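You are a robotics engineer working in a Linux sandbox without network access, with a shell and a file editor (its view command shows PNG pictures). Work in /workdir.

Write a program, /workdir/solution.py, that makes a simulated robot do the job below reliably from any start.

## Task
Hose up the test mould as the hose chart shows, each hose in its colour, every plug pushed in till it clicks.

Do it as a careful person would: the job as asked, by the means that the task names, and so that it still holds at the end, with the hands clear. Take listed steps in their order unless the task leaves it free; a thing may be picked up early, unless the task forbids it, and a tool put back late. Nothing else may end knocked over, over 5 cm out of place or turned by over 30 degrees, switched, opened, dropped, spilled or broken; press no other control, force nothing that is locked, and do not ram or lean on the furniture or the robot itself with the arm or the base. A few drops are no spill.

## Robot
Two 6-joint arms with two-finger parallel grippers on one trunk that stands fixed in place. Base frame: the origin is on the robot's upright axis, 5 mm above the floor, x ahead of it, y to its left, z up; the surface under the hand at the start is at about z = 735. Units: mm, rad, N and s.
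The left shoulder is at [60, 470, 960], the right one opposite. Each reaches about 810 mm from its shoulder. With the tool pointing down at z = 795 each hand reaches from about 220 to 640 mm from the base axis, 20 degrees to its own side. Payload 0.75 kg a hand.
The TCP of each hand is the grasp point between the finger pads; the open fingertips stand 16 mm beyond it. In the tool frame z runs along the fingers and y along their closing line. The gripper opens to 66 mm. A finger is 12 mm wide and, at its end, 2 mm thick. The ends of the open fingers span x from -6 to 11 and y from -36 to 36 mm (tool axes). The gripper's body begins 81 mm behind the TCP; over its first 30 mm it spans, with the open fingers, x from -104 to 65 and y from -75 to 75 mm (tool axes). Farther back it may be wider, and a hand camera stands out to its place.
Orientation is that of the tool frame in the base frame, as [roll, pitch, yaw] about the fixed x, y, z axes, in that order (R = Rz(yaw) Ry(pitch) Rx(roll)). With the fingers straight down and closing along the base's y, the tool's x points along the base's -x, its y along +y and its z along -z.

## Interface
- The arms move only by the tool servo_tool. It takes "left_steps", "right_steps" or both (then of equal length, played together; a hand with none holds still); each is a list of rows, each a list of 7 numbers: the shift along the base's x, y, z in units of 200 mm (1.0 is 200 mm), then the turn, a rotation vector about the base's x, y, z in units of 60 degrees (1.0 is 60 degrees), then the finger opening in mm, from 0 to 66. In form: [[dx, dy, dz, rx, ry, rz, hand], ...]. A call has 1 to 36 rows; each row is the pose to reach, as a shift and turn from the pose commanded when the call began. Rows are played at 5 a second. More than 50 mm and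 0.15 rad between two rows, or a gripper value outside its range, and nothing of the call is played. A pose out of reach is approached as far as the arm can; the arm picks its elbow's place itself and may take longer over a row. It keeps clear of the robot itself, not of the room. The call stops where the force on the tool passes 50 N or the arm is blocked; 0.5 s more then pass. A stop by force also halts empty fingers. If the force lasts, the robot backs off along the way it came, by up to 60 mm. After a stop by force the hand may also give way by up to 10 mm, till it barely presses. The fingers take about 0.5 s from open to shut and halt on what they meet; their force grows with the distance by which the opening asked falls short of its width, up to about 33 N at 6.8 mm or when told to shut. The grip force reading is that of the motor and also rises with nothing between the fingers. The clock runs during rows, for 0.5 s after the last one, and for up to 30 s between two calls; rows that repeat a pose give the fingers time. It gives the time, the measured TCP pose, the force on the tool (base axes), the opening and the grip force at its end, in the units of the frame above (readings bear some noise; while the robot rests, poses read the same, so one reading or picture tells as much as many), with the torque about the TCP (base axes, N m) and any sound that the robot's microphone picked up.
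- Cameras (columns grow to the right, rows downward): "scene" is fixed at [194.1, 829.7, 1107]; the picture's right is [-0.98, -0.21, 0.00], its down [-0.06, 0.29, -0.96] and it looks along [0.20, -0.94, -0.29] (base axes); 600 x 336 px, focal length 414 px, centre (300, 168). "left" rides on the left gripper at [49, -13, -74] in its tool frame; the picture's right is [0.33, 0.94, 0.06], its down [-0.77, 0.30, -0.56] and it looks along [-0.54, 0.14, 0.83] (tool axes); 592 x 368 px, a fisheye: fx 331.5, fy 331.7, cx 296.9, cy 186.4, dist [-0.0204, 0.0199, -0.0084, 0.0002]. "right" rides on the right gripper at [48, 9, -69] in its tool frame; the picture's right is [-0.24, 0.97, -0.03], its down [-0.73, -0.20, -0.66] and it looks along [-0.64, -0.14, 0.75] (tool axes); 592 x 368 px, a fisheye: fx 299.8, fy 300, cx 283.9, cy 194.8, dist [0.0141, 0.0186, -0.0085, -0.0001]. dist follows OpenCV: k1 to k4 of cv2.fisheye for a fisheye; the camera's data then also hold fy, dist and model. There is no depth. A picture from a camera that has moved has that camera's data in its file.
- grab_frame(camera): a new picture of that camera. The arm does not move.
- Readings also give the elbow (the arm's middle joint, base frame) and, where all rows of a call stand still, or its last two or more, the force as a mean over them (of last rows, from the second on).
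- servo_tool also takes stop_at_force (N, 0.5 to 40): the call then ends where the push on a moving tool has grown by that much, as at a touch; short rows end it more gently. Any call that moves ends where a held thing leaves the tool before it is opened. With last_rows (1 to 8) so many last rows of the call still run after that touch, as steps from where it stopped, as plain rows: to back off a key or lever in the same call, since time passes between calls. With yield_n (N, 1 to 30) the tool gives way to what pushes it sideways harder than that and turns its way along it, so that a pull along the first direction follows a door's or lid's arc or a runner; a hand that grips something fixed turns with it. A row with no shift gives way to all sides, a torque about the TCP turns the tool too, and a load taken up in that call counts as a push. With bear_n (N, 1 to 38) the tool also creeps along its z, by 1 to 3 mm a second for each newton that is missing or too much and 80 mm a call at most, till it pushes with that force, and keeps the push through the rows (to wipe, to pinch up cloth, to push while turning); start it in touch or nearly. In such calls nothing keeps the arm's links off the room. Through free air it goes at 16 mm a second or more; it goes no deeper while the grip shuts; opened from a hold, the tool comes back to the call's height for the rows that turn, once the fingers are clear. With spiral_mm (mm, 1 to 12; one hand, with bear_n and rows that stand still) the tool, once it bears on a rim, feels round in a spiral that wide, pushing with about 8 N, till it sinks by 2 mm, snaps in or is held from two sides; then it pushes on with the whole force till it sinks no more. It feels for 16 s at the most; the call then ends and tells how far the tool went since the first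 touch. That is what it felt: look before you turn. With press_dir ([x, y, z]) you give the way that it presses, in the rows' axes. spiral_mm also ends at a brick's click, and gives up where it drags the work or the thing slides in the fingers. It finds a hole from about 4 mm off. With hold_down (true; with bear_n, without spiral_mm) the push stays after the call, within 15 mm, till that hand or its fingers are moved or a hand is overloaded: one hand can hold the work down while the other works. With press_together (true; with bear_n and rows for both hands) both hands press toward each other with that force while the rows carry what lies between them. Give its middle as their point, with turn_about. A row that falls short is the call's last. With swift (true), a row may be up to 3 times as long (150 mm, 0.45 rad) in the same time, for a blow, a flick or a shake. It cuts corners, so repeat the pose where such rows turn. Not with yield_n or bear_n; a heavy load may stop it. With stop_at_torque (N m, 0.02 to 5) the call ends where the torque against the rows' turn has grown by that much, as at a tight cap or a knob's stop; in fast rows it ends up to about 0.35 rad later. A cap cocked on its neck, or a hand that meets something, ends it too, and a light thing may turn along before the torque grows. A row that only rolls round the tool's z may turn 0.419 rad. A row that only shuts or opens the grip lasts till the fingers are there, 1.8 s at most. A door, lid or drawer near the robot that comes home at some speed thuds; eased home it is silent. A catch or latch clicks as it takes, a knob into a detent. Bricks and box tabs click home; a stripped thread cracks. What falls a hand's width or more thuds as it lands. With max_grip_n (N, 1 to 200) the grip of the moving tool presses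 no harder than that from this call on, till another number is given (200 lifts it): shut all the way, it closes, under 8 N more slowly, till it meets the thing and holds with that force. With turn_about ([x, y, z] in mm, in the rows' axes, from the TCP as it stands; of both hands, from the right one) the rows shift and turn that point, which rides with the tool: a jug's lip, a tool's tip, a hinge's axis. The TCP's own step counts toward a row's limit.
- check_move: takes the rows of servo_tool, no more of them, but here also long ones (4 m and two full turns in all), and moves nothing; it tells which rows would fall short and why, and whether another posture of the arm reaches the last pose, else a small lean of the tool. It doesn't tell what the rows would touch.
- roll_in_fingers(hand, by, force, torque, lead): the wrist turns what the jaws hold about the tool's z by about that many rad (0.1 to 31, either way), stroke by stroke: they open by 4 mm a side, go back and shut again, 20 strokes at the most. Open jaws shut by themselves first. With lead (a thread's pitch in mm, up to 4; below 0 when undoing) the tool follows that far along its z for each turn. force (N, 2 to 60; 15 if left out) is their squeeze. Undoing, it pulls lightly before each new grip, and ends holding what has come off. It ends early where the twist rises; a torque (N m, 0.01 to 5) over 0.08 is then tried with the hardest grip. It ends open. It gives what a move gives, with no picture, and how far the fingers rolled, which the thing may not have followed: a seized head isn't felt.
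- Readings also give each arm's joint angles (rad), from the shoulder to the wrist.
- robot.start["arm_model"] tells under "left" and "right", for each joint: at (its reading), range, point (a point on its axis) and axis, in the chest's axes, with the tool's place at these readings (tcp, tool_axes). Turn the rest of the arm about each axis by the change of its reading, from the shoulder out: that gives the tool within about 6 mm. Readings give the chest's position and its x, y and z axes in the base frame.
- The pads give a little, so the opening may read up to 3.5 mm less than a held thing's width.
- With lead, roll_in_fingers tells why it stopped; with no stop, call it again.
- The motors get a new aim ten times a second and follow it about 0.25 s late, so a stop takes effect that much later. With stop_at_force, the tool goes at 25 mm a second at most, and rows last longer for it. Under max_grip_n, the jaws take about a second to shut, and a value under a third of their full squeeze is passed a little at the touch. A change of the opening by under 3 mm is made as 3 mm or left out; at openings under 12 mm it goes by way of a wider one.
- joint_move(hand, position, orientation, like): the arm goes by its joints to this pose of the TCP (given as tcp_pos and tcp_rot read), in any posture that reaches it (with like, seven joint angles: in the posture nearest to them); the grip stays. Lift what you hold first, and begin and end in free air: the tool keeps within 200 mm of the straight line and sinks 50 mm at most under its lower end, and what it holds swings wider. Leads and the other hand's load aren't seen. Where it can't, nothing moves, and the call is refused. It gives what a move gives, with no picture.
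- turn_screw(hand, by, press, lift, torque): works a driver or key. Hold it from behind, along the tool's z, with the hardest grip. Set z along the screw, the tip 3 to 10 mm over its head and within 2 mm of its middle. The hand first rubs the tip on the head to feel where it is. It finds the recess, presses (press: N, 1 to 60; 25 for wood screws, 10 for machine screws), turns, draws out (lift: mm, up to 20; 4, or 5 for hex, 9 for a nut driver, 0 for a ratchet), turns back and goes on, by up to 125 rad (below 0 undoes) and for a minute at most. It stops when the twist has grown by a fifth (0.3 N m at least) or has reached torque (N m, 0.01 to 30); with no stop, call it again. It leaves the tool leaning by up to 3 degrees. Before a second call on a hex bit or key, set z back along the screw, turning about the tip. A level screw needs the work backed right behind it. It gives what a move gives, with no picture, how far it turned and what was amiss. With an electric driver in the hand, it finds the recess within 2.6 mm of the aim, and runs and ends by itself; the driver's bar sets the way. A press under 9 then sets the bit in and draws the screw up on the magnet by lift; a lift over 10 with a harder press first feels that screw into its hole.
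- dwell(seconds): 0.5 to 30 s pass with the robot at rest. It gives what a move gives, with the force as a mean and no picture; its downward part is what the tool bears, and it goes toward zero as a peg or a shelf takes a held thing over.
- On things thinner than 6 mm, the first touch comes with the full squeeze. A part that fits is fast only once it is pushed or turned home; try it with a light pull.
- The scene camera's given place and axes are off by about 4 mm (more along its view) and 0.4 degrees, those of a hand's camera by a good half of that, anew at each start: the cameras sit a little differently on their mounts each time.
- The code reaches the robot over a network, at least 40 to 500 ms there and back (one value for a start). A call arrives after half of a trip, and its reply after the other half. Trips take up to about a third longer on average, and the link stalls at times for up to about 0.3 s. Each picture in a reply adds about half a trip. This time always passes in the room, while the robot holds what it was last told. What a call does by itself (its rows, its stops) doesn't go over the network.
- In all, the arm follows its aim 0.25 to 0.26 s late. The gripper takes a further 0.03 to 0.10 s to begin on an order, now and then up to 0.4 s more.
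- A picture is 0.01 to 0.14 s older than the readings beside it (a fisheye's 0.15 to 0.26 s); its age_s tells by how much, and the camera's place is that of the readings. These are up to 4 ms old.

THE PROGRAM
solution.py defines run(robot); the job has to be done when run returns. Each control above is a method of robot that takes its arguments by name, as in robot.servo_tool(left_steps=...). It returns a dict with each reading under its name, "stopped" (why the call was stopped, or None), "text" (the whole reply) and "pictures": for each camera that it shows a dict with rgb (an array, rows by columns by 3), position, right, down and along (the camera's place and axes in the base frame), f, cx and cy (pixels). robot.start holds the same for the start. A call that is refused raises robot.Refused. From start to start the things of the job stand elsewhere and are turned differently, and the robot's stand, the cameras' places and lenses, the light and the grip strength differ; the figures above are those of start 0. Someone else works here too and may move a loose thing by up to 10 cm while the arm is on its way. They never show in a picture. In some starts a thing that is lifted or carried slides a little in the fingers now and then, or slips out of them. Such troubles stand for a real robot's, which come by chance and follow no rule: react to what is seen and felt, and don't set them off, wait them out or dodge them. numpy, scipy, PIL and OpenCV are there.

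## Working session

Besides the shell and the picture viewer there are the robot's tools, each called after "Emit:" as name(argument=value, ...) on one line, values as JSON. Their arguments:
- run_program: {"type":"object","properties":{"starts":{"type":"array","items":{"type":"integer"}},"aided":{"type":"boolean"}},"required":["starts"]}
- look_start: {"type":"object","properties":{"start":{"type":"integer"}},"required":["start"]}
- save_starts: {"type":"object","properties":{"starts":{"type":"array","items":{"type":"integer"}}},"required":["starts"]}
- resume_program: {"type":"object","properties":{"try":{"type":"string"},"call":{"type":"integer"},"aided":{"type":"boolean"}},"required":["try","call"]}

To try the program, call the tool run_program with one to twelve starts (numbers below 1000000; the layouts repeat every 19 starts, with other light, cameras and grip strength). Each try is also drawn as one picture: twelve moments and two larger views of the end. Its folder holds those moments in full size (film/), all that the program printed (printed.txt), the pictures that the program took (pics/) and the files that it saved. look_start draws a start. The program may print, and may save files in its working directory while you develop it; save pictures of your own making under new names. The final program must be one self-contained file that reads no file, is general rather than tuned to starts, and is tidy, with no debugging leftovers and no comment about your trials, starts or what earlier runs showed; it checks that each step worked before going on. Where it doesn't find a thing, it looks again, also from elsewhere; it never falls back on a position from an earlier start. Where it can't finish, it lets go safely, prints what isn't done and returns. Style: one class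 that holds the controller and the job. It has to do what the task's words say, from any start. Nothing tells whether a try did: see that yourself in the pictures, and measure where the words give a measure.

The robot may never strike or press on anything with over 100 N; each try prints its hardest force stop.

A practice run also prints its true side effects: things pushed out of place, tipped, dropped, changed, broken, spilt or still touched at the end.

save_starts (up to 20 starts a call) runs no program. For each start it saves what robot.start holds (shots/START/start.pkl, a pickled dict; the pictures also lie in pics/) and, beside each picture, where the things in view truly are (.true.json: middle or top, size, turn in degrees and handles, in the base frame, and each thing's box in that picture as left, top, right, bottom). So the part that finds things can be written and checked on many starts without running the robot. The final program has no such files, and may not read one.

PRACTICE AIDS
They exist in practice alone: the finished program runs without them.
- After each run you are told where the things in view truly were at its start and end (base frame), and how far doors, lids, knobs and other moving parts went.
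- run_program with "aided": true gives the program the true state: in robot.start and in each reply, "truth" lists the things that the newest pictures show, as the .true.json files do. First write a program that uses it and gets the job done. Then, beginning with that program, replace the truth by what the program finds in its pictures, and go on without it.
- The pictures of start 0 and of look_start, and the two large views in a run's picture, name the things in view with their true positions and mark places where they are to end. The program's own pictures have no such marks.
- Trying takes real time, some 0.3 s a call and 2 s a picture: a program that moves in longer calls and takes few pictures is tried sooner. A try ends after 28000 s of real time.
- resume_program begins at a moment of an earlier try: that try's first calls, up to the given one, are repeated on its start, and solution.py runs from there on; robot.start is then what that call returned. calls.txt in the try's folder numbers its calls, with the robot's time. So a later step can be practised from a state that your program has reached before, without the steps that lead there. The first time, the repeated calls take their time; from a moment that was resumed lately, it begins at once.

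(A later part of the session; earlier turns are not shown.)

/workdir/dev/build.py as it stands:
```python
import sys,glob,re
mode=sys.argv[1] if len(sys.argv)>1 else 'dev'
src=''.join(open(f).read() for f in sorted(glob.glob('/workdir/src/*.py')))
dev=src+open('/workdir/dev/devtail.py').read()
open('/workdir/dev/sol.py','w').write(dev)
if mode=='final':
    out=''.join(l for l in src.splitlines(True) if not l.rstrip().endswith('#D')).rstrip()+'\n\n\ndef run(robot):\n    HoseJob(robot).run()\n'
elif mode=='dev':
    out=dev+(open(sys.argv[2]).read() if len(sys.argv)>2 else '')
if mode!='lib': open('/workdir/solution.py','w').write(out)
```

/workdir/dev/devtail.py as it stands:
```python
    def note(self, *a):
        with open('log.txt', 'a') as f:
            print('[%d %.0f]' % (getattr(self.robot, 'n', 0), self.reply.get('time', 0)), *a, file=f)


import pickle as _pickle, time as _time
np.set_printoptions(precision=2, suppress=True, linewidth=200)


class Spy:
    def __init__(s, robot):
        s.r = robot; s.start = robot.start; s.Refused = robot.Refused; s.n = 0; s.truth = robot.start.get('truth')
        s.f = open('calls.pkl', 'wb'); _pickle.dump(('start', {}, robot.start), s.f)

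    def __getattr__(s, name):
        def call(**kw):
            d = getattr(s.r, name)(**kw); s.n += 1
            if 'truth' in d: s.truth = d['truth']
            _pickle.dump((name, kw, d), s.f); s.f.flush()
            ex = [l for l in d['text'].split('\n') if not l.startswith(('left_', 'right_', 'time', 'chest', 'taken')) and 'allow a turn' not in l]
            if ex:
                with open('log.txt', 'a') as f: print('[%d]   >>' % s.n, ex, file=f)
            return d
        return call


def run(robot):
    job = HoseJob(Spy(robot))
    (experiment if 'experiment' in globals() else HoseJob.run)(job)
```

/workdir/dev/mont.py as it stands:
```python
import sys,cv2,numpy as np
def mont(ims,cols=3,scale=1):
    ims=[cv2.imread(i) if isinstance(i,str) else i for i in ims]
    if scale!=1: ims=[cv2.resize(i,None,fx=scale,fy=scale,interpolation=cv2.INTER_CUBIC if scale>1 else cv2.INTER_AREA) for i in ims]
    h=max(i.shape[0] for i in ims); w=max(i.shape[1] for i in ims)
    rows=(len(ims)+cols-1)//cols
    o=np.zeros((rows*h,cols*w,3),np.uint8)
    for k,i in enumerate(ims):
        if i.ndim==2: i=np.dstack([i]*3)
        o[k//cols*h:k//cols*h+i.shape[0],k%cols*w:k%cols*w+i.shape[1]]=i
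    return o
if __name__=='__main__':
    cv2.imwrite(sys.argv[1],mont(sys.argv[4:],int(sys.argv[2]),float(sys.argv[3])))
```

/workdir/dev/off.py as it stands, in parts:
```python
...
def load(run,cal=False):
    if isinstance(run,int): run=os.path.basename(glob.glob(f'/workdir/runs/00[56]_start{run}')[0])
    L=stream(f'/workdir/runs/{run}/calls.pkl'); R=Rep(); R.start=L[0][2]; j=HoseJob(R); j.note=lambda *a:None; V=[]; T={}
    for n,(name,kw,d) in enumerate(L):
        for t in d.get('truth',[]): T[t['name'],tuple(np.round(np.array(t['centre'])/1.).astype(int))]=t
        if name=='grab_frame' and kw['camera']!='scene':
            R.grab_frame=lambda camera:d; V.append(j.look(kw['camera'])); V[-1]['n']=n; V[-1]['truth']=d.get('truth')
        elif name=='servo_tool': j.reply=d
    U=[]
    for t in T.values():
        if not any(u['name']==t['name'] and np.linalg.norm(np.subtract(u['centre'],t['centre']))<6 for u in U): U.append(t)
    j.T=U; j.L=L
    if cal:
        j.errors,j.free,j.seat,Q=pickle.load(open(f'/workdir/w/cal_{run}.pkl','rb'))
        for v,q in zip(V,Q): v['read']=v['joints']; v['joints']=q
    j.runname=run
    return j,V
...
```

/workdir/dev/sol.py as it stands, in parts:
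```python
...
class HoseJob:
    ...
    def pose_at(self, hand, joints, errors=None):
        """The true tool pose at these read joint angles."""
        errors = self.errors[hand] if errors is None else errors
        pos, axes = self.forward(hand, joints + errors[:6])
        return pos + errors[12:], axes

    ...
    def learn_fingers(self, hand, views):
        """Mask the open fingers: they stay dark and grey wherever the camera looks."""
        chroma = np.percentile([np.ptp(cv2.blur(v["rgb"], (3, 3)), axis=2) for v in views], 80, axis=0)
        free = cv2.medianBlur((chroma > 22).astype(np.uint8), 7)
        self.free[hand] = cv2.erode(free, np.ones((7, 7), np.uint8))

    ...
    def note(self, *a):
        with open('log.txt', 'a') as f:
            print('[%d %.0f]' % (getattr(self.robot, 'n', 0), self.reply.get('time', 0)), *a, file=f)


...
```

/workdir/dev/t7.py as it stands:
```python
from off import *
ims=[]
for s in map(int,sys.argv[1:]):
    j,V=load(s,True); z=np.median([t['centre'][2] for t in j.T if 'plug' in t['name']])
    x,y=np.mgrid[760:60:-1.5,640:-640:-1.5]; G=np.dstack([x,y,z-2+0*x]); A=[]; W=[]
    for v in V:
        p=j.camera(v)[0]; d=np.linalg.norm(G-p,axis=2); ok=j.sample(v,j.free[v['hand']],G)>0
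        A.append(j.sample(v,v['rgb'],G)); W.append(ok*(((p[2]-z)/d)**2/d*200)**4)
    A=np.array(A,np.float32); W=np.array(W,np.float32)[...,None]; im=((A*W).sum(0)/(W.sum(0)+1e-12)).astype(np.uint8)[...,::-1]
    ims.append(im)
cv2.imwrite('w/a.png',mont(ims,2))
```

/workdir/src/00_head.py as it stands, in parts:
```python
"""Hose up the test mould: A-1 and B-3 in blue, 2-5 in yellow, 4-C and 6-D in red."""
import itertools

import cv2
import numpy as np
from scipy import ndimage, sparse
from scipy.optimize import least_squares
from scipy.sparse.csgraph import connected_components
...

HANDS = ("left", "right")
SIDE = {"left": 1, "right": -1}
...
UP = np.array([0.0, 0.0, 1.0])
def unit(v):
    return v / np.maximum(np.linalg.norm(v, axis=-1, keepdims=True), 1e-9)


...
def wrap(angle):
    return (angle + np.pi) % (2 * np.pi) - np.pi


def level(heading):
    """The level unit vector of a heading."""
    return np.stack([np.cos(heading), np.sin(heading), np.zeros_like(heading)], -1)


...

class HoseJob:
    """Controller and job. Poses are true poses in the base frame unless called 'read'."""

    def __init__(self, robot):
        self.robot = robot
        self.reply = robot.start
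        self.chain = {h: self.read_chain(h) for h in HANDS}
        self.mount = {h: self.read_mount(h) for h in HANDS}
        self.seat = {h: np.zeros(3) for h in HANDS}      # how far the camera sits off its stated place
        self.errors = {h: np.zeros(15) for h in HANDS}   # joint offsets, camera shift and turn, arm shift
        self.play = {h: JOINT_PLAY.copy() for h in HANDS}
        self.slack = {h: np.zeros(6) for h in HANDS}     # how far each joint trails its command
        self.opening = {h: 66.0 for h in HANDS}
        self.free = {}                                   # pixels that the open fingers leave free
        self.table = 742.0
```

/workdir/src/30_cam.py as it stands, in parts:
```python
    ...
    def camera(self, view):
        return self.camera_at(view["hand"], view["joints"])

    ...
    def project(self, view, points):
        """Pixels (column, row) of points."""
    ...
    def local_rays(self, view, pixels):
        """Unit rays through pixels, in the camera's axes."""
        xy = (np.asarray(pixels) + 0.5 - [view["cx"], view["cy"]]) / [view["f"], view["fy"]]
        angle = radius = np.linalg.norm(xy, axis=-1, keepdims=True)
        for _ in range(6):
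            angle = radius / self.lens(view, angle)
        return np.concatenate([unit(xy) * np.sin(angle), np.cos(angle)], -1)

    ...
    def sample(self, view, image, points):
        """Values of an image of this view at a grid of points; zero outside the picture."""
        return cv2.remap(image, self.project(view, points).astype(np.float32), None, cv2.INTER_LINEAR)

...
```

View /workdir/w/a.png

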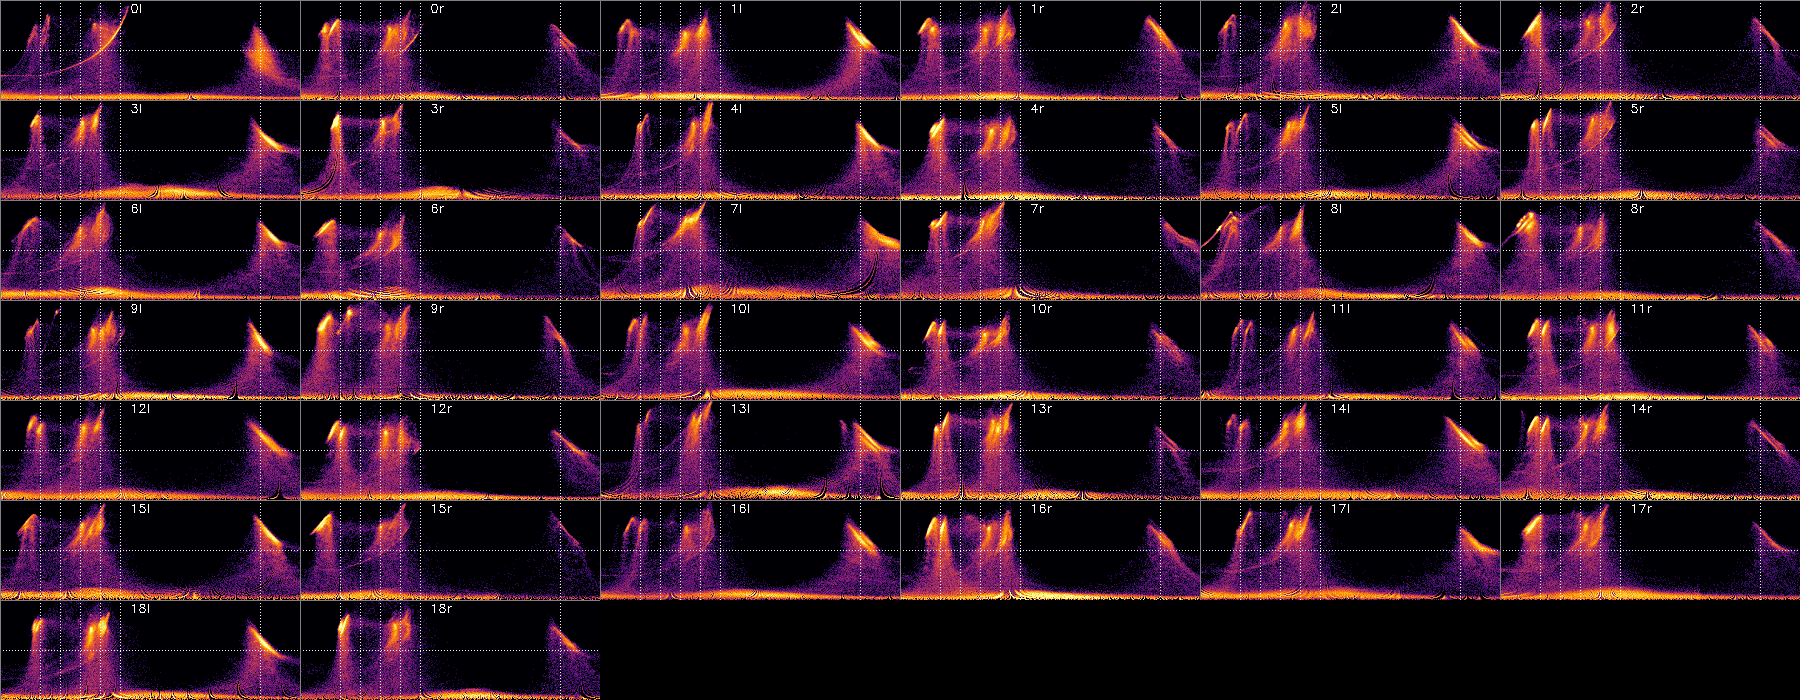

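```bash
cd /workdir && cat > src/50_row.py <<'EOF'
    # ---------------------------------------------------------------- colours

    def learn_table_colour(self, hand, views):
        x, y = np.mgrid[200:460:10.0, -500:500:10.0]
        grid = np.dstack([x, y, np.full_like(x, self.table)])
        seen = [self.sample(v, v["rgb"], grid)[self.sample(v, self.free[hand], grid) > 0] for v in views]
        self.ground[hand] = np.median(unit(np.vstack(seen) + 1.0), axis=0)

    def colours(self, view):
        """How blue, how yellow or brassy, and how red each pixel is, from 0 to 1."""
        if "colours" not in view:
            rgb = cv2.GaussianBlur(view["rgb"].astype(np.float32), (0, 0), 0.6) + 6
            hue, vivid, _ = cv2.split(cv2.cvtColor(rgb / np.float32(self.ground[view["hand"]]), cv2.COLOR_RGB2HSV))
            vivid = ramp(vivid, 0.14, 0.5) * ramp(np.ptp(rgb, axis=2) / rgb.max(2), 0.1, 0.3)
            hue = (hue + 60) % 360 - 60
            red = ramp(hue, -30, -18) * ramp(hue, 14, 8) * ramp(rgb[..., 0] / rgb[..., 1], 1.0, 1.5)
            shares = [ramp(hue, 195, 210) * ramp(hue, 285, 265), ramp(hue, 8, 14) * ramp(hue, 75, 55), red]
            view["colours"] = np.dstack(shares) * vivid[..., None]
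        return view["colours"]

    def colour_map(self, views, grid):
        """The views' colours at a level grid of points, the sharpest counting most, and how well each is seen."""
        total, weights = 0, 0
        for view in views:
            sight = self.camera(view)[0] - grid
            sharp = 300 * sight[..., 2] / (sight ** 2).sum(-1)
            weight = self.sample(view, self.free[view["hand"]], grid) * sharp ** 4
            total = total + weight[..., None] * self.sample(view, self.colours(view), grid)
            weights = weights + weight
        return np.float32(total / (weights[..., None] + 1e-4)), weights

    # ---------------------------------------------------------------- sockets

    def find_blocks(self, views):
        """Rough middle and heading of the row of sockets, from the blue and the red block."""
        x, y = np.mgrid[380:800:5.0, -620:620:5.0]
        grid = np.dstack([x, y, np.full_like(x, self.table + SOCKET_HEIGHT)])
        filled = cv2.blur(self.colour_map(views, grid)[0], (19, 13))
        best, found = 0.8, None
        for a, b in itertools.product(peaks(filled[..., 0], 21, 0.3), peaks(filled[..., 2], 21, 0.3)):
            span = grid[a] - grid[b]
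            heading, score = np.arctan2(-span[0], span[1]), filled[a][0] + filled[b][2]
            if 380 < np.linalg.norm(span) < 640 and abs(heading) < 0.5 and score > best:
                best, found = score, ((grid[a] + grid[b]) / 2 - 50 * level(heading), heading)
        return found

    def bore_likeness(self, view, grid, step):
        """How much the view looks like a bore with its pale rim at each point of an upright grid."""
        reach = int(8 / step)
        radius = step * np.hypot(*np.mgrid[-reach:reach + 1, -reach:reach + 1])
        bore = np.interp(radius, [3.3, 4.5, 5.7], [0, 1, 0.55]).astype(np.float32)
        pixels = self.project(view, grid).astype(np.float32)
        grey = cv2.remap(np.log(view["rgb"] @ np.float32([0.6, 0.2, 0.2]) + 20), pixels, None, cv2.INTER_LINEAR)
        free = cv2.remap(self.free[view["hand"]], pixels, None, cv2.INTER_NEAREST)
        return np.pad(cv2.matchTemplate(grey, bore, cv2.TM_CCOEFF_NORMED), reach), cv2.erode(free, np.ones((reach, reach)))

    def find_sockets(self, views, middle, heading):
        """Fit the row of ten sockets to the bores that the views agree on; tells whether all are there."""
        ahead, left = level(heading), level(heading + np.pi / 2)
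        steps = np.array([1.5 * ahead, UP, left])
        corner = middle - 54 * ahead - 40 * UP - 380 * left
        grid = corner + np.moveaxis(np.indices((73, 81, 761)), 0, -1) @ steps
        votes, weights = 0, 0.4
        for view in views:
            sight = grid[36, 40] - self.camera(view)[0]
            weight = np.clip(250 * (sight @ ahead) / (sight ** 2).sum(1), 0, 1.2) ** 2
            if weight.max() > 0.25:
                likeness, free = self.bore_likeness(view, np.vstack(grid), 1.0)
                votes, weights = votes + likeness * free * weight, weights + free * weight
        votes = np.reshape(votes / weights, grid.shape[:3])

        def row(x):
            offsets = np.cumsum([x[5] / 2, x[5], x[5], x[6], x[7]])
            along = level(x[3] / 300 + np.pi / 2) + UP * x[4] / 300
            return x[:3] + np.outer(np.r_[offsets[::-1], -offsets], along)

        def support(x):
            return ndimage.map_coordinates(votes, np.linalg.solve(steps.T, (row(x) - corner).T), order=1)

        guesses = []
        for a, b in itertools.permutations([grid[p] for p in peaks(votes, (21, 15, 15), 0.2)[:30]], 2):
            span = np.linalg.norm(a - b)
            for m, n in itertools.combinations(range(6), 2):
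                if n - m >= 3 and 42 < (a - b) @ left / (n - m) < 62:
                    centre = a + (b - a) * (2.5 - m) / (n - m)
                    lean = 300 * np.array([np.arctan2(b[0] - a[0], a[1] - b[1]), (a[2] - b[2]) / span])
                    guesses.append(np.r_[centre, lean, span / (n - m)])
        guesses.sort(key=lambda x: -support(np.r_[x, 0, 0])[2:8].sum())
        fits = []
        for guess in guesses[:4]:
            x = max((np.r_[guess, gap, pitch] for gap in range(75, 125) for pitch in range(46, 70)),
                    key=lambda x: support(x).sum())
            fits.append(minimize(lambda x: -support(x).sum(), x, method="Nelder-Mead",
                                 options=dict(initial_simplex=x + np.eye(9, 8))))
        if not fits:
            return False
        x = min(fits, key=lambda fit: fit.fun).x
        self.note('row', x, support(x))  #D
        self.sockets, self.heading = dict(zip(SOCKETS, row(x))), x[3] / 300
        self.table = x[2] - SOCKET_HEIGHT
        self.votes = [grid[p] for p in peaks(votes, (21, 15, 15), 0.2)[:30]]  #D
        return support(x).min() > 0.15 and support(x).mean() > 0.3

EOF
python3 - <<'EOF'
import sys; sys.path.insert(0,'dev'); from ed import sub
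sub('src/00_head.py',"import least_squares","import least_squares, minimize")
sub('src/00_head.py','HANDS = (','SOCKETS = "AB123456CD"                                   # from the robot\'s left to its right\nSOCKET_HEIGHT = 47.0                                     # above the table, roughly\nCOLOURS = ("blue", "yellow", "red")\nHANDS = (')
sub('src/00_head.py','def level(heading):','''def ramp(value, zero, one):
    return np.clip((value - zero) / (one - zero), 0, 1)


def peaks(values, size, least):
    """Indices of the local maxima, highest first."""
    found = np.argwhere((values == ndimage.maximum_filter(values, size)) & (values > least))
    return sorted(map(tuple, found), key=lambda index: -values[index])


def level(heading):''')
sub('src/00_head.py',"        self.table = 742.0\n","        self.ground = {}                                 # the table's colour to each camera\n        self.table = 742.0\n")
sub('dev/off.py',"    j.runname=run","        for h in HANDS: j.learn_table_colour(h,[v for v in V if v['hand']==h][:3])\n        if os.path.exists(f'/workdir/w/row_{run}.pkl') and cal>1: j.sockets,j.heading,j.table=pickle.load(open(f'/workdir/w/row_{run}.pkl','rb'))\n    j.runname=run")
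EOF
cat > dev/t8.py <<'EOF'
from off import *
for s in map(int,sys.argv[1:]):
    j,V=load(s); W=V[:3]+V[13:16]
    for h in HANDS: w=[v for v in W if v['hand']==h]; j.learn_fingers(h,w); j.learn_table_colour(h,w)
    m0,h0=j.find_blocks(W)
    j,V=load(s,1); t=time.time(); m,hd=j.find_blocks(V); out=[]; j.note=lambda *a:out.append(a); ok=j.find_sockets(V,m,hd); x=out[0][1]; S=np.array(list(j.sockets.values()))
    F=np.array([level(j.heading),level(j.heading+np.pi/2),UP]); zt=np.median([t['foot_top_z'][0] for t in j.T if 'plug' in t['name']])
    dv=np.array([min(j.votes,key=lambda p:np.linalg.norm(p-a))-a for a in S])@F.T
    print(s,ok,'%.0fs'%(time.time()-t),(F@(m0-x[:3])).round(),np.degrees(h0-j.heading).round(1),(F@(m-x[:3])).round()[:2],np.degrees(hd-j.heading).round(1),x[4:].round(1),'sup %.2f %.2f'%(out[0][2].min(),out[0][2].mean()),'h %.0f'%(x[2]-zt),abs(dv).max(0).round(1))
    pickle.dump((j.sockets,j.heading,j.table),open(f'w/row_{j.runname}.pkl','wb'))
EOF
cat > dev/all.sh <<'EOF'
cd /workdir; python3 dev/build.py lib; python3 $1 0 1 2 3 4 5 6 7 8 9 > w/c1.txt & python3 $1 10 11 12 13 14 15 16 17 18 > w/c2.txt; wait; cat w/c1.txt w/c2.txt
EOF
bash dev/all.sh dev/t8.py
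```

```text
0 True 9s [ -1. -21.   9.] 5.3 [-4. -4.] 2.9 [-2.  52.6 94.1 59.6] sup 0.40 0.47 h 45 [1.4 1.1 2.4]
1 True 8s [-12.  14.  -9.] 4.2 [ 3. 17.] 0.4 [ 0.  52.7 95.3 59. ] sup 0.38 0.48 h 49 [0.9 1.  1. ]
2 True 9s [-20.   5.  -7.] -0.9 [3. 5.] 0.6 [-0.  53.1 93.  59.5] sup 0.40 0.49 h 47 [1.  0.8 2. ]
3 True 10s [-10.  36. -11.] -1.7 [ 8. -5.] 0.7 [ 0.  52.7 94.3 59. ] sup 0.36 0.52 h 51 [0.9 1.  1. ]
4 True 9s [-16.  22.   4.] 0.1 [-8.  1.] -0.6 [-0.  53.8 90.8 60.2] sup 0.45 0.52 h 50 [0.6 0.6 1. ]
5 True 8s [-6.  5.  6.] 4.2 [-3. -8.] 2.5 [ -1.5  50.  102.2  56.7] sup 0.36 0.46 h 45 [1.  0.9 1.2]
6 True 8s [ -8. -19.  -1.] 0.8 [-10.   2.] -0.6 [  2.5  50.  104.   56. ] sup 0.23 0.46 h 42 [5.1 1.  5.6]
7 True 9s [-11. -29.   6.] 2.6 [  5. -17.] 1.2 [ -2.1  50.5 100.   57. ] sup 0.28 0.44 h 46 [6.  0.6 8. ]
8 True 7s [-26.  -0.  11.] 0.9 [-19.  -9.] 0.0 [  1.   46.4 113.7  52. ] sup 0.27 0.43 h 41 [3. 2. 4.]
9 True 8s [-14. -13.  -2.] 0.4 [-6. -1.] -0.0 [ -0.   49.5 103.7  55.8] sup 0.27 0.50 h 44 [6.  2.5 5. ]
10 True 8s [-12.  -2.  -3.] 0.5 [-7.  0.] -0.5 [  1.   50.7 100.   56.9] sup 0.31 0.48 h 46 [0.7 0.7 1.2]
11 True 10s [-21.  -3.  11.] 0.8 [-8. -4.] 2.4 [  0.   48.  108.1  54. ] sup 0.42 0.55 h 43 [0.8 0.  1. ]
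12 True 5s [-10. -22.   9.] -1.2 [-15.  -1.] 0.0 [-2.  51.8 96.  58. ] sup 0.32 0.40 h 49 [10.5  4.  13. ]
13 True 10s [-2.  2. -3.] 0.8 [-4. 13.] -0.5 [  1.   48.3 107.1  54. ] sup 0.32 0.49 h 43 [1.2 1.  1.8]
14 True 9s [-13. -13.  -6.] 0.1 [-3.  1.] -1.2 [ 0.7 52.7 94.4 59. ] sup 0.45 0.52 h 45 [1.5 0.6 2.8]
15 True 8s [-11.  -3.  -5.] -1.6 [-6. -5.] 0.9 [  0.   49.3 104.   55. ] sup 0.25 0.50 h 44 [4.4 2.2 4. ]
16 True 8s [-20.  10.   5.] -0.6 [-10.   1.] 0.0 [  0.  50. 102.  56.] sup 0.40 0.55 h 44 [1.5 1.  2. ]
17 True 5s [16. 19. -7.] 4.2 [-2.  1.] -0.8 [-0. 54. 90. 60.] sup 0.25 0.40 h 47 [1.4 1.  4. ]
18 True 10s [ 1. -0. -3.] 2.3 [  5. -12.] 3.4 [  1.5  50.1 101.2  57.1] sup 0.29 0.49 h 46 [1.4 1.1 2.5]
```

```bash
cd /workdir
cat > src/60_plugs.py <<'EOF'
    # ---------------------------------------------------------------- plugs

    def before_row(self, points):
        """How far points lie in front of the sockets' faces."""
        return (self.sockets["1"] - points) @ level(self.heading)

    def spot_plugs(self, views, low, high):
        """Loose plugs within a box on the table, by their outline seen from above, the clearest first."""
        x, y = np.mgrid[low[0]:high[0]:1.5, low[1]:high[1]:1.5]
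        grid = np.dstack([x, y, np.full_like(x, self.table + PLUG_RADIUS + 1)])
        shares = self.colour_map(views, grid)[0] * (self.before_row(grid) > -25)[..., None]
        dx, dy = 1.5 * np.mgrid[-30:31, -30:31] / self.scale
        best, headings = np.zeros(shares.shape), np.zeros(shares.shape)
        for heading in np.radians(np.arange(-180, 180, 9)):
            along, off = dx * np.cos(heading) + dy * np.sin(heading), abs(dy * np.cos(heading) - dx * np.sin(heading))

            def cover(back, front, inner, outer):
                box = (along > back) & (along < front) & (off >= inner) & (off < outer)
                return cv2.filter2D(shares, -1, box / box.sum(), borderType=cv2.BORDER_CONSTANT)

            sleeve, shoulder = cover(-9, 10, 2, 7), cover(-22, -14, 6, 10)
            nut, nipple = cover(13, 20, 0, 7)[..., 1:2], cover(23, 32, 0, 3)[..., 1:2]
            around = (cover(26, 36, 6, 10) + cover(37, 44, 0, 5))[..., 1:2] / 2
            score = sleeve * (1 - 0.5 * shoulder) * np.sqrt(np.maximum((nut + 0.1) * nipple, 0)) * (1 - around)
            headings[score > best] = heading
            best = np.maximum(best, score)
        plugs = [Plug(colour, grid[i, k], headings[i, k, colour], score=best[i, k, colour])
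                 for i, k, colour in peaks(best, (13, 13, 1), 0.25)]
        return [plug for plug in plugs if self.before_row(plug.place) > -12]

    def draw_plug(self, plug, scale, place, rays):
        """How much of each ray from a place meets the plug's coloured parts, and its brass."""
        axis, sight = plug.axis, plug.place - place
        slant = rays @ axis
        flat = np.sqrt(1 - slant ** 2)
        off = np.abs(rays @ np.cross(axis, sight)) / flat / scale
        along = ((rays @ sight - slant * (sight @ axis)) * slant / flat ** 2 - sight @ axis) / scale
        blur = np.linalg.norm(sight) / 150
        drawn = np.zeros((len(rays), 2))
        for back, front, radius, brass in sorted(PLUG_PARTS, key=lambda part: -abs(part[0] + part[1] + 2 * sight @ axis)):
            chord = np.abs(slant) / flat * np.sqrt(np.maximum(radius ** 2 - off ** 2, 0))
            cover = ramp(radius - off, -blur, blur) * ramp(np.minimum(along - back, front - along) + chord, -blur, blur)
            drawn += cover[:, None] * (np.eye(2)[brass] - drawn)
        return drawn

    def compare_plug(self, plug, view, free):
        """A function that tells how a plug near this one differs from the view, pixel by pixel."""
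        place, axes = self.camera(view)
        distance = np.linalg.norm(plug.place - place)
        ends = self.project(view, plug.place + np.outer([-12, 28], plug.axis)).astype(int)
        near = cv2.line(np.zeros_like(free), *ends.tolist(), 1, int(30 * view["f"] / distance) + 1) & free
        rows, columns = np.nonzero(near)
        rays = self.local_rays(view, np.column_stack([columns, rows])) @ axes.T
        seen = self.colours(view)[rows, columns]
        paint = np.eye(3)[[plug.colour, 1]]
        weight = 1 - seen @ (1 - paint.max(0))
        return lambda other, scale: ((self.draw_plug(other, scale, place, rays) @ paint - seen) * weight[:, None])[:, paint.any(0)].ravel()

    def shown(self, view, plug):
        """How sharply the view shows the whole plug."""
        sight = self.camera(view)[0] - plug.place
        line = plug.place + np.outer(np.linspace(-14, 36, 12), plug.axis)
        free = self.sample(view, self.free[view["hand"]], line[None]).mean()
        return free ** 3 * 300 * np.linalg.norm(np.cross(sight, plug.axis)) / (sight @ sight)

    def fit_plug(self, plug, views):
        """The pose and size in which a spotted plug best matches the sharpest views of it."""
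        views = sorted(views, key=lambda view: -self.shown(view, plug))[:4]
        checks = [self.compare_plug(plug, view, self.free[view["hand"]]) for view in views]

        def posed(x):
            return replace(plug, place=plug.place + x[:3], heading=plug.heading + x[3] / 20, tilt=plug.tilt + x[4] / 20)

        def misfit(x):
            drawn = [check(posed(x), self.scale + x[5] / 20) for check in checks]
            return np.concatenate([*drawn, x * [0.05, 0.05, 0.3, 0.05, 1, 1]])

        fit = least_squares(misfit, np.zeros(6), method="lm", ftol=1e-3, diff_step=1e-3, max_nfev=100)
        return posed(fit.x), self.scale + fit.x[5] / 20, np.mean(fit.fun ** 2)

EOF
python3 - <<'EOF'
import sys; sys.path.insert(0,'dev'); from ed import sub
sub('src/00_head.py',"import itertools\n","import itertools\nfrom dataclasses import dataclass, replace\n")
sub('src/00_head.py','HANDS = (','''PLUG_RADIUS = 8.5
PLUG_PARTS = [(-22, -11, 4.2, 0), (-11.5, 11.5, 8.3, 0),  # hose, sleeve, nut and nipple: from and to
              (11.5, 21.5, 9.0, 1), (21.5, 33.5, 3.8, 1)]  # where along the plug, radius, is it brass
HANDS = (''')
sub('src/00_head.py','class HoseJob:','''@dataclass(eq=False)
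class Plug:
    """A plug's colour (an index into COLOURS), the middle of its sleeve and the way it points."""
    colour: int
    place: np.ndarray
    heading: float
    tilt: float = 0.0
    score: float = 0.0

    @property
    def axis(self):
        return level(self.heading) * np.cos(self.tilt) + UP * np.sin(self.tilt)


class HoseJob:''')
EOF
cat > dev/t10.py <<'EOF'
from off import *
ims=[]
for s in map(int,sys.argv[1:]):
    j,V=load(s,2); t=time.time(); T=[t for t in j.T if 'plug' in t['name']]; sc=T[0]['size'][2]/45
    TP=np.array([t['centre']-11*sc*level(np.radians(t['yaw']+90)) for t in T]); txt=''
    for W in (V[:3]+V[13:16],V):
        P=j.spot_plugs(W,(120,-650),(680,650)); d=np.linalg.norm(np.array([p.place for p in P])[:,None]-TP,axis=2)
        good=np.zeros(len(P),bool); good[d.argmin(0)[d.min(0)<16]]=True
        txt+=' | %d/%d min %.2f false %s'%(good.sum(),len(T),min(p.score for p,g in zip(P,good) if g),[(p.colour,float(round(p.score,2)),int(dd.min())) for p,g,dd in zip(P,good,d) if not g][:2])
    t1=time.time(); F=[j.fit_plug(P[i],V) for i in d.argmin(0)]; E=np.array([f[0].place for f in F])-TP; H=np.degrees([wrap(f[0].heading-np.radians(t['yaw']+90)) for f,t in zip(F,T)])
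    print(s,'%.0fs %.0fs'%(t1-t,time.time()-t1),txt,E.mean(0).round(),E.std(0).round(1),'hd %.0f'%abs(H).max(),'sc %.2f %.2f'%(np.median([f[1] for f in F]),sc),'res %.3f %.3f'%(np.median([f[2] for f in F]),max(f[2] for f in F)),'tilt %.0f'%np.degrees(max(abs(f[0].tilt) for f in F)))
EOF
bash dev/all.sh dev/t10.py
```

```text
Traceback (most recent call last):
  File "/workdir/dev/t10.py", line 7, in <module>
    P=j.spot_plugs(W,(120,-650),(680,650)); d=np.linalg.norm(np.array([p.place for p in P])[:,None]-TP,axis=2)
  File "/workdir/dev/sol.py", line 541, in spot_plugs
    dx, dy = 1.5 * np.mgrid[-30:31, -30:31] / self.scale
                                              ^^^^^^^^^^
AttributeError: 'HoseJob' object has no attribute 'scale'
Traceback (most recent call last):
  File "/workdir/dev/t10.py", line 7, in <module>
    P=j.spot_plugs(W,(120,-650),(680,650)); d=np.linalg.norm(np.array([p.place for p in P])[:,None]-TP,axis=2)
  File "/workdir/dev/sol.py", line 541, in spot_plugs
    dx, dy = 1.5 * np.mgrid[-30:31, -30:31] / self.scale
                                              ^^^^^^^^^^
AttributeError: 'HoseJob' object has no attribute 'scale'
```

```bash
cd /workdir && python3 - <<'EOF'
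import sys; sys.path.insert(0,'dev'); from ed import sub
sub('src/50_row.py',"        self.table = x[2] - SOCKET_HEIGHT\n","        self.scale = x[5] / SOCKET_PITCH\n        self.table = x[2] - SOCKET_HEIGHT * self.scale\n")
sub('src/00_head.py',"SOCKET_HEIGHT = 47.0                                     # above the table, roughly\n","SOCKET_PITCH, SOCKET_HEIGHT = 52.6, 47.5                 # at a scale of 1, like the plug's sizes\n")
sub('src/00_head.py',"        self.table = 742.0\n","        self.table, self.scale = 742.0, 1.0              # first guesses, till the sockets are found\n")
sub('src/00_head.py','def level(heading):','''def descend(misfit, size, rounds=12):
    """Gauss-Newton from zero for unknowns in about mm; gives them and what misfit is left."""
    x = np.zeros(size)
    for _ in range(rounds):
        miss = misfit(x)
        slope = np.array([(misfit(x + dx) - miss) / 0.05 for dx in 0.05 * np.eye(size)])
        step = np.linalg.lstsq(slope @ slope.T, slope @ miss, rcond=None)[0]
        x -= step / max(1, np.abs(step).max() / 2)
        if np.abs(step).max() < 0.08:
            break
    return x, miss


def level(heading):''')
sub('src/60_plugs.py','''        fit = least_squares(misfit, np.zeros(6), method="lm", ftol=1e-3, diff_step=1e-3, max_nfev=100)
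        return posed(fit.x), self.scale + fit.x[5] / 20, np.mean(fit.fun ** 2)''','''        x, miss = descend(misfit, 6)
        return posed(x), self.scale + x[5] / 20, np.mean(miss ** 2)''')
EOF
bash dev/all.sh dev/t10.py
```

```text
0 21s 1s  | 10/10 min 0.48 false [(np.int64(1), 0.72, 15), (np.int64(1), 0.65, 15)] | 10/10 min 0.45 false [(np.int64(1), 0.67, 14), (np.int64(1), 0.64, 16)] [-5.  1. -3.] [0.9 0.8 3.7] hd 1 sc 1.05 1.00 res 0.026 0.037 tilt 3
1 21s 1s  | 10/10 min 0.69 false [(np.int64(1), 0.63, 21), (np.int64(1), 0.62, 20)] | 10/10 min 0.82 false [(np.int64(1), 0.54, 35), (np.int64(1), 0.51, 21)] [ 3. -6.  1.] [1.7 1.1 0.6] hd 2 sc 1.04 1.00 res 0.021 0.079 tilt 5
2 21s 1s  | 10/10 min 0.60 false [(np.int64(1), 0.74, 19), (np.int64(1), 0.63, 22)] | 10/10 min 0.68 false [(np.int64(1), 0.71, 18), (np.int64(1), 0.62, 19)] [-3.  4. -1.] [1.7 0.4 0.8] hd 2 sc 1.06 1.02 res 0.019 0.049 tilt 3
3 21s 1s  | 10/10 min 0.66 false [(np.int64(1), 0.66, 458), (np.int64(1), 0.65, 25)] | 10/10 min 0.89 false [(np.int64(1), 0.65, 459), (np.int64(1), 0.6, 473)] [ 2. -3.  3.] [0.9 0.8 1. ] hd 1 sc 1.04 1.00 res 0.019 0.031 tilt 3
4 20s 1s  | 10/10 min 0.66 false [(np.int64(1), 0.86, 236), (np.int64(1), 0.86, 211)] | 10/10 min 0.85 false [(np.int64(1), 0.83, 236), (np.int64(1), 0.79, 211)] [-3.  2.  2.] [1.6 0.9 1.1] hd 2 sc 1.07 1.02 res 0.014 0.019 tilt 4
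5 20s 0s  | 10/10 min 0.59 false [(np.int64(1), 0.67, 21), (np.int64(1), 0.67, 261)] | 10/10 min 0.66 false [(np.int64(1), 0.66, 303), (np.int64(1), 0.65, 292)] [ 1. -6. -2.] [2.8 0.8 0.9] hd 3 sc 1.02 0.96 res 0.021 0.028 tilt 3
6 20s 1s  | 10/10 min 0.62 false [(np.int64(1), 0.89, 271), (np.int64(1), 0.85, 321)] | 10/10 min 0.65 false [(np.int64(1), 0.78, 271), (np.int64(1), 0.72, 320)] [-7.  6. -4.] [1.7 1.8 3.1] hd 1 sc 0.99 0.96 res 0.026 0.060 tilt 4
7 20s 1s  | 10/10 min 0.80 false [(np.int64(1), 0.66, 20), (np.int64(1), 0.65, 18)] | 10/10 min 0.72 false [(np.int64(1), 0.64, 19), (np.int64(1), 0.62, 18)] [-0. -2. -1.] [0.7 0.7 1.4] hd 1 sc 1.03 0.98 res 0.022 0.052 tilt 7
8 20s 1s  | 8/10 min 0.71 false [(np.int64(1), 0.86, 347), (np.int64(1), 0.85, 368)] | 8/10 min 0.74 false [(np.int64(1), 0.86, 368), (np.int64(1), 0.85, 347)] [-25.  32.   0.] [40.2 65.2  1.3] hd 20 sc 0.94 0.89 res 0.025 0.097 tilt 11
9 21s 1s  | 9/10 min 0.86 false [(np.int64(1), 0.79, 354), (np.int64(1), 0.71, 369)] | 9/10 min 0.84 false [(np.int64(1), 0.79, 354), (np.int64(1), 0.71, 369)] [-11.   4.  -2.] [20.3 24.2  2.2] hd 23 sc 1.00 0.93 res 0.021 0.030 tilt 4
10 21s 1s  | 10/10 min 0.37 false [(np.int64(1), 0.81, 361), (np.int64(1), 0.8, 331)] | 10/10 min 0.36 false [(np.int64(1), 0.79, 331), (np.int64(1), 0.76, 344)] [ 0. -5.  0.] [1.8 1.1 1.2] hd 1 sc 1.00 0.98 res 0.018 0.030 tilt 6
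11 21s 1s  | 8/10 min 0.87 false [(np.int64(1), 0.91, 294), (np.int64(1), 0.91, 293)] | 8/10 min 0.94 false [(np.int64(1), 0.77, 210), (np.int64(1), 0.77, 294)] [-3. 48.  0.] [ 3.9 94.8  1.3] hd 179 sc 0.97 0.91 res 0.024 0.196 tilt 5
12 21s 0s  | 10/10 min 0.80 false [(np.int64(1), 0.73, 16), (np.int64(1), 0.67, 339)] | 10/10 min 0.86 false [(np.int64(1), 0.66, 15), (np.int64(1), 0.64, 17)] [-3.  1.  2.] [1.1 0.9 1.2] hd 1 sc 1.01 1.00 res 0.017 0.029 tilt 3
13 21s 1s  | 10/10 min 0.70 false [(np.int64(1), 0.81, 156), (np.int64(1), 0.79, 161)] | 10/10 min 0.75 false [(np.int64(1), 0.65, 234), (np.int64(1), 0.64, 156)] [-7.  1. -0.] [1.4 1.4 1.2] hd 2 sc 0.99 0.91 res 0.019 0.102 tilt 2
14 20s 1s  | 10/10 min 0.90 false [(np.int64(1), 0.65, 20), (np.int64(1), 0.63, 19)] | 10/10 min 0.83 false [(np.int64(1), 0.61, 20), (np.int64(1), 0.6, 18)] [-1. -2. -3.] [0.9 0.6 1.3] hd 2 sc 1.04 1.00 res 0.018 0.028 tilt 3
15 20s 1s  | 10/10 min 0.81 false [(np.int64(1), 0.65, 21), (np.int64(1), 0.63, 23)] | 10/10 min 0.81 false [(np.int64(1), 0.85, 292), (np.int64(1), 0.81, 276)] [ 1. -5. -1.] [2.4 0.7 0.9] hd 1 sc 1.00 0.93 res 0.020 0.038 tilt 6
16 20s 1s  | 10/10 min 0.80 false [(np.int64(1), 0.62, 345), (np.int64(1), 0.61, 20)] | 10/10 min 0.74 false [(np.int64(1), 0.59, 345), (np.int64(1), 0.59, 21)] [ 1. -2. -1.] [0.7 0.9 0.4] hd 1 sc 0.99 0.96 res 0.020 0.034 tilt 3
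17 20s 1s  | 10/10 min 0.80 false [(np.int64(1), 0.71, 16), (np.int64(1), 0.65, 227)] | 10/10 min 0.78 false [(np.int64(1), 0.69, 16), (np.int64(1), 0.65, 16)] [-3. -0. -1.] [1.  0.8 0.8] hd 1 sc 1.05 1.02 res 0.020 0.037 tilt 9
18 21s 1s  | 10/10 min 0.82 false [(np.int64(1), 0.66, 372), (np.int64(1), 0.65, 15)] | 10/10 min 0.91 false [(np.int64(1), 0.63, 16), (np.int64(1), 0.63, 16)] [-4. -0. -0.] [1.5 0.7 1.3] hd 1 sc 1.00 0.96 res 0.020 0.046 tilt 3
```

```bash
cd /workdir && python3 dev/t7.py 8 9 11 2 5 6
```

```text
(no output)
```

View /workdir/w/a.png

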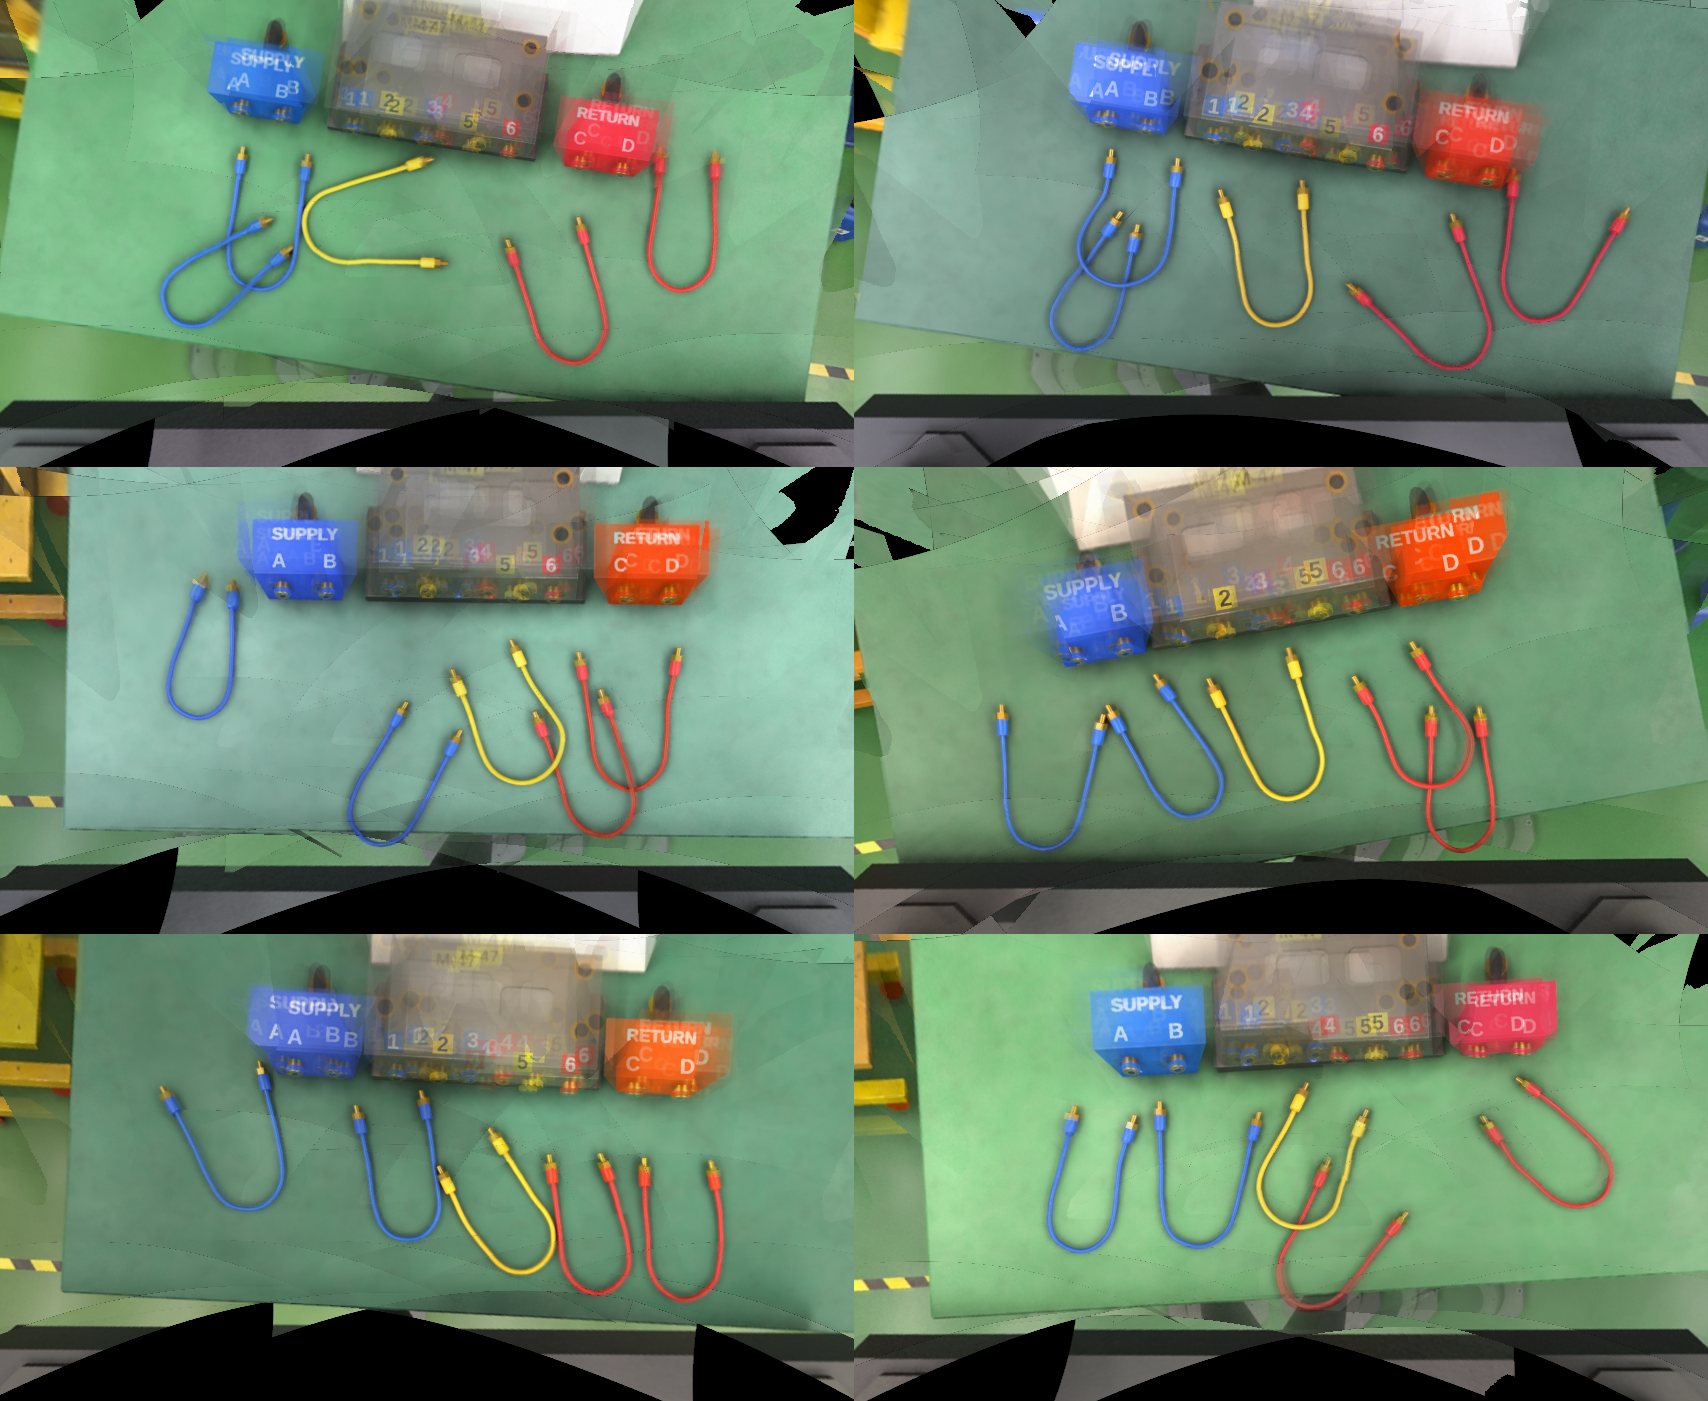

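```bash
cd /workdir && sed -i "s/j.sockets,j.heading,j.table=pickle.load(open(f'\/workdir\/w\/row_{run}.pkl','rb'))/j.sockets,j.heading,_=pickle.load(open(f'\/workdir\/w\/row_{run}.pkl','rb')); j.scale=np.linalg.norm(j.sockets['1']-j.sockets['2'])\/52.6; j.table=j.sockets['3'][2]-47.5*j.scale/" dev/off.py && cat > dev/t11.py <<'EOF'
from off import *
ims=[]
for s,ks in ((8,(6,8,9)),(4,(6,8,9))):
    j,V=load(s,2); S=j.sockets; F=np.array([level(j.heading),level(j.heading+np.pi/2),UP]); k=j.scale
    for i in ks:
        v=V[i]; im=v['rgb'][...,::-1].copy()
        for c,lo,hi in (((S['A']+S['B'])/2,(21,-58,-47.5),(80,58,30)),((S['3']+S['4'])/2,(21,-160,-47.5),(180,160,40))):
            C=np.array(list(itertools.product(*zip(lo,hi))))*k
            for a,b in itertools.combinations(C,2):
                if (a!=b).sum()==1: cv2.polylines(im,[j.project(v,c+np.linspace(a,b,20)@F).round().astype(np.int32)],False,(0,255,255))
        ims.append(im)
cv2.imwrite('w/a.png',mont(ims,3))
EOF
python3 dev/t11.py
```

```text
(no output)
```

View /workdir/w/a.png

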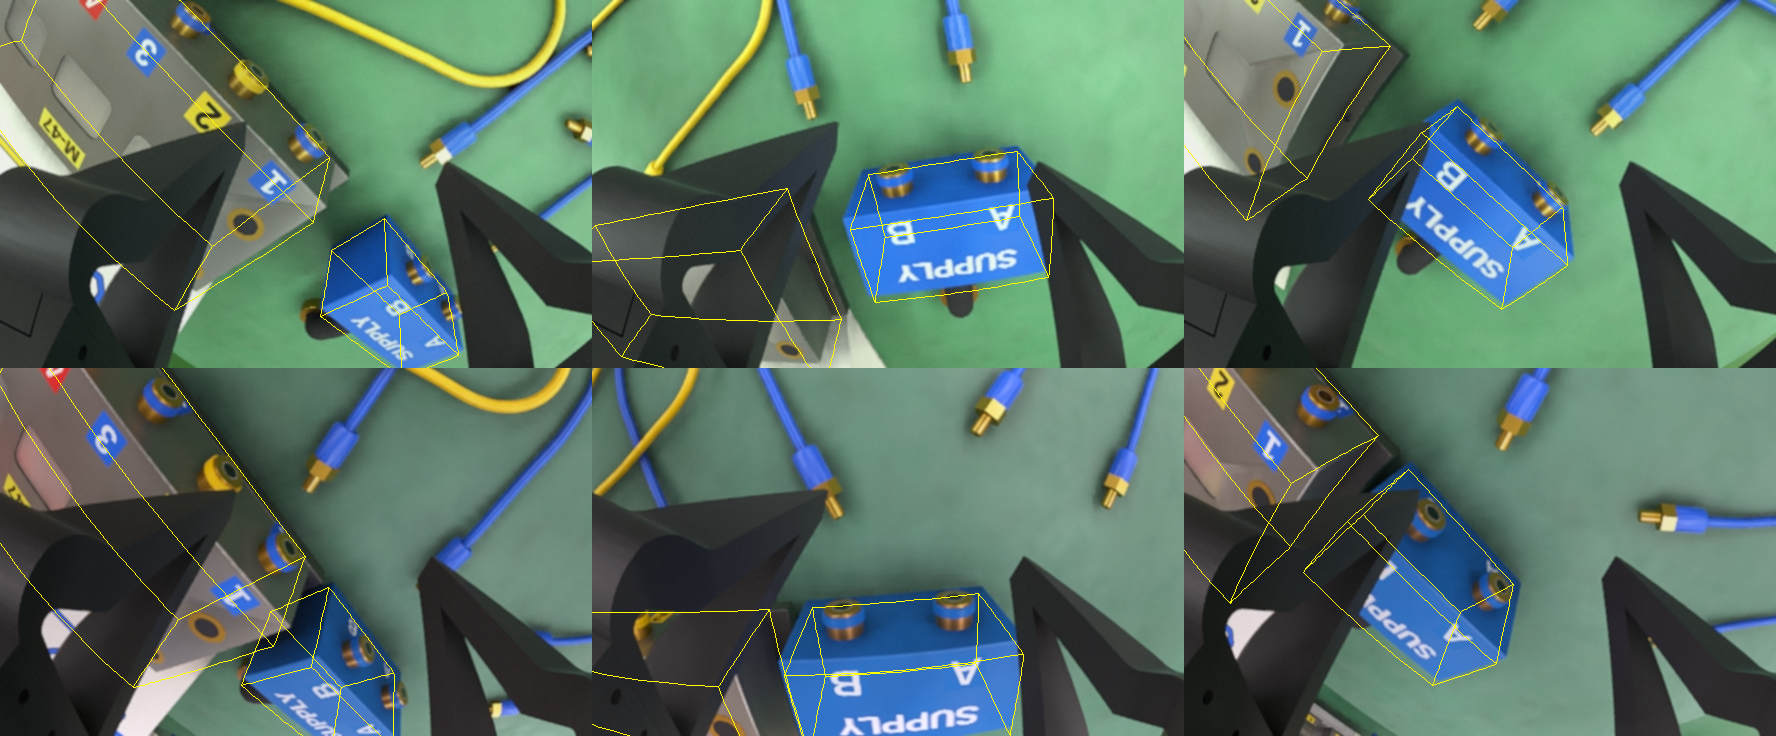

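```bash
cd /workdir && cat > dev/t11.py <<'EOF'
from off import *
ims=[]
for s,h in ((0,'left'),(11,'right')):
    j,V=load(s,2); W=[v for v in V if v['hand']==h]; v=W[0]; im=np.median([v['rgb'] for v in W],axis=0)[...,::-1]; im=cv2.resize((255*(im/255)**.55).astype(np.uint8),None,fx=1.6,fy=1.6); p,R=j.pose_at(h,v['joints'])
    for sd in (-1,1):
        for a,b,c in (((7.6,34,17.6),(13,34,-42.4),(0,0,255)),((7.6,36,17.6),(13,52,-42.4),(0,255,255)),((-1,34,17.6),(-14,34,-42.4),(255,0,0))):
            for q in j.project(v,p+(np.linspace(a,b,7)*[1,sd,1])@R.T): cv2.circle(im,tuple(((q+.5)*1.6).astype(int).tolist()),2,c,-1)
    ims.append(im)
cv2.imwrite('w/a.png',mont(ims,2))
EOF
python3 dev/t11.py
```

```text
(no output)
```

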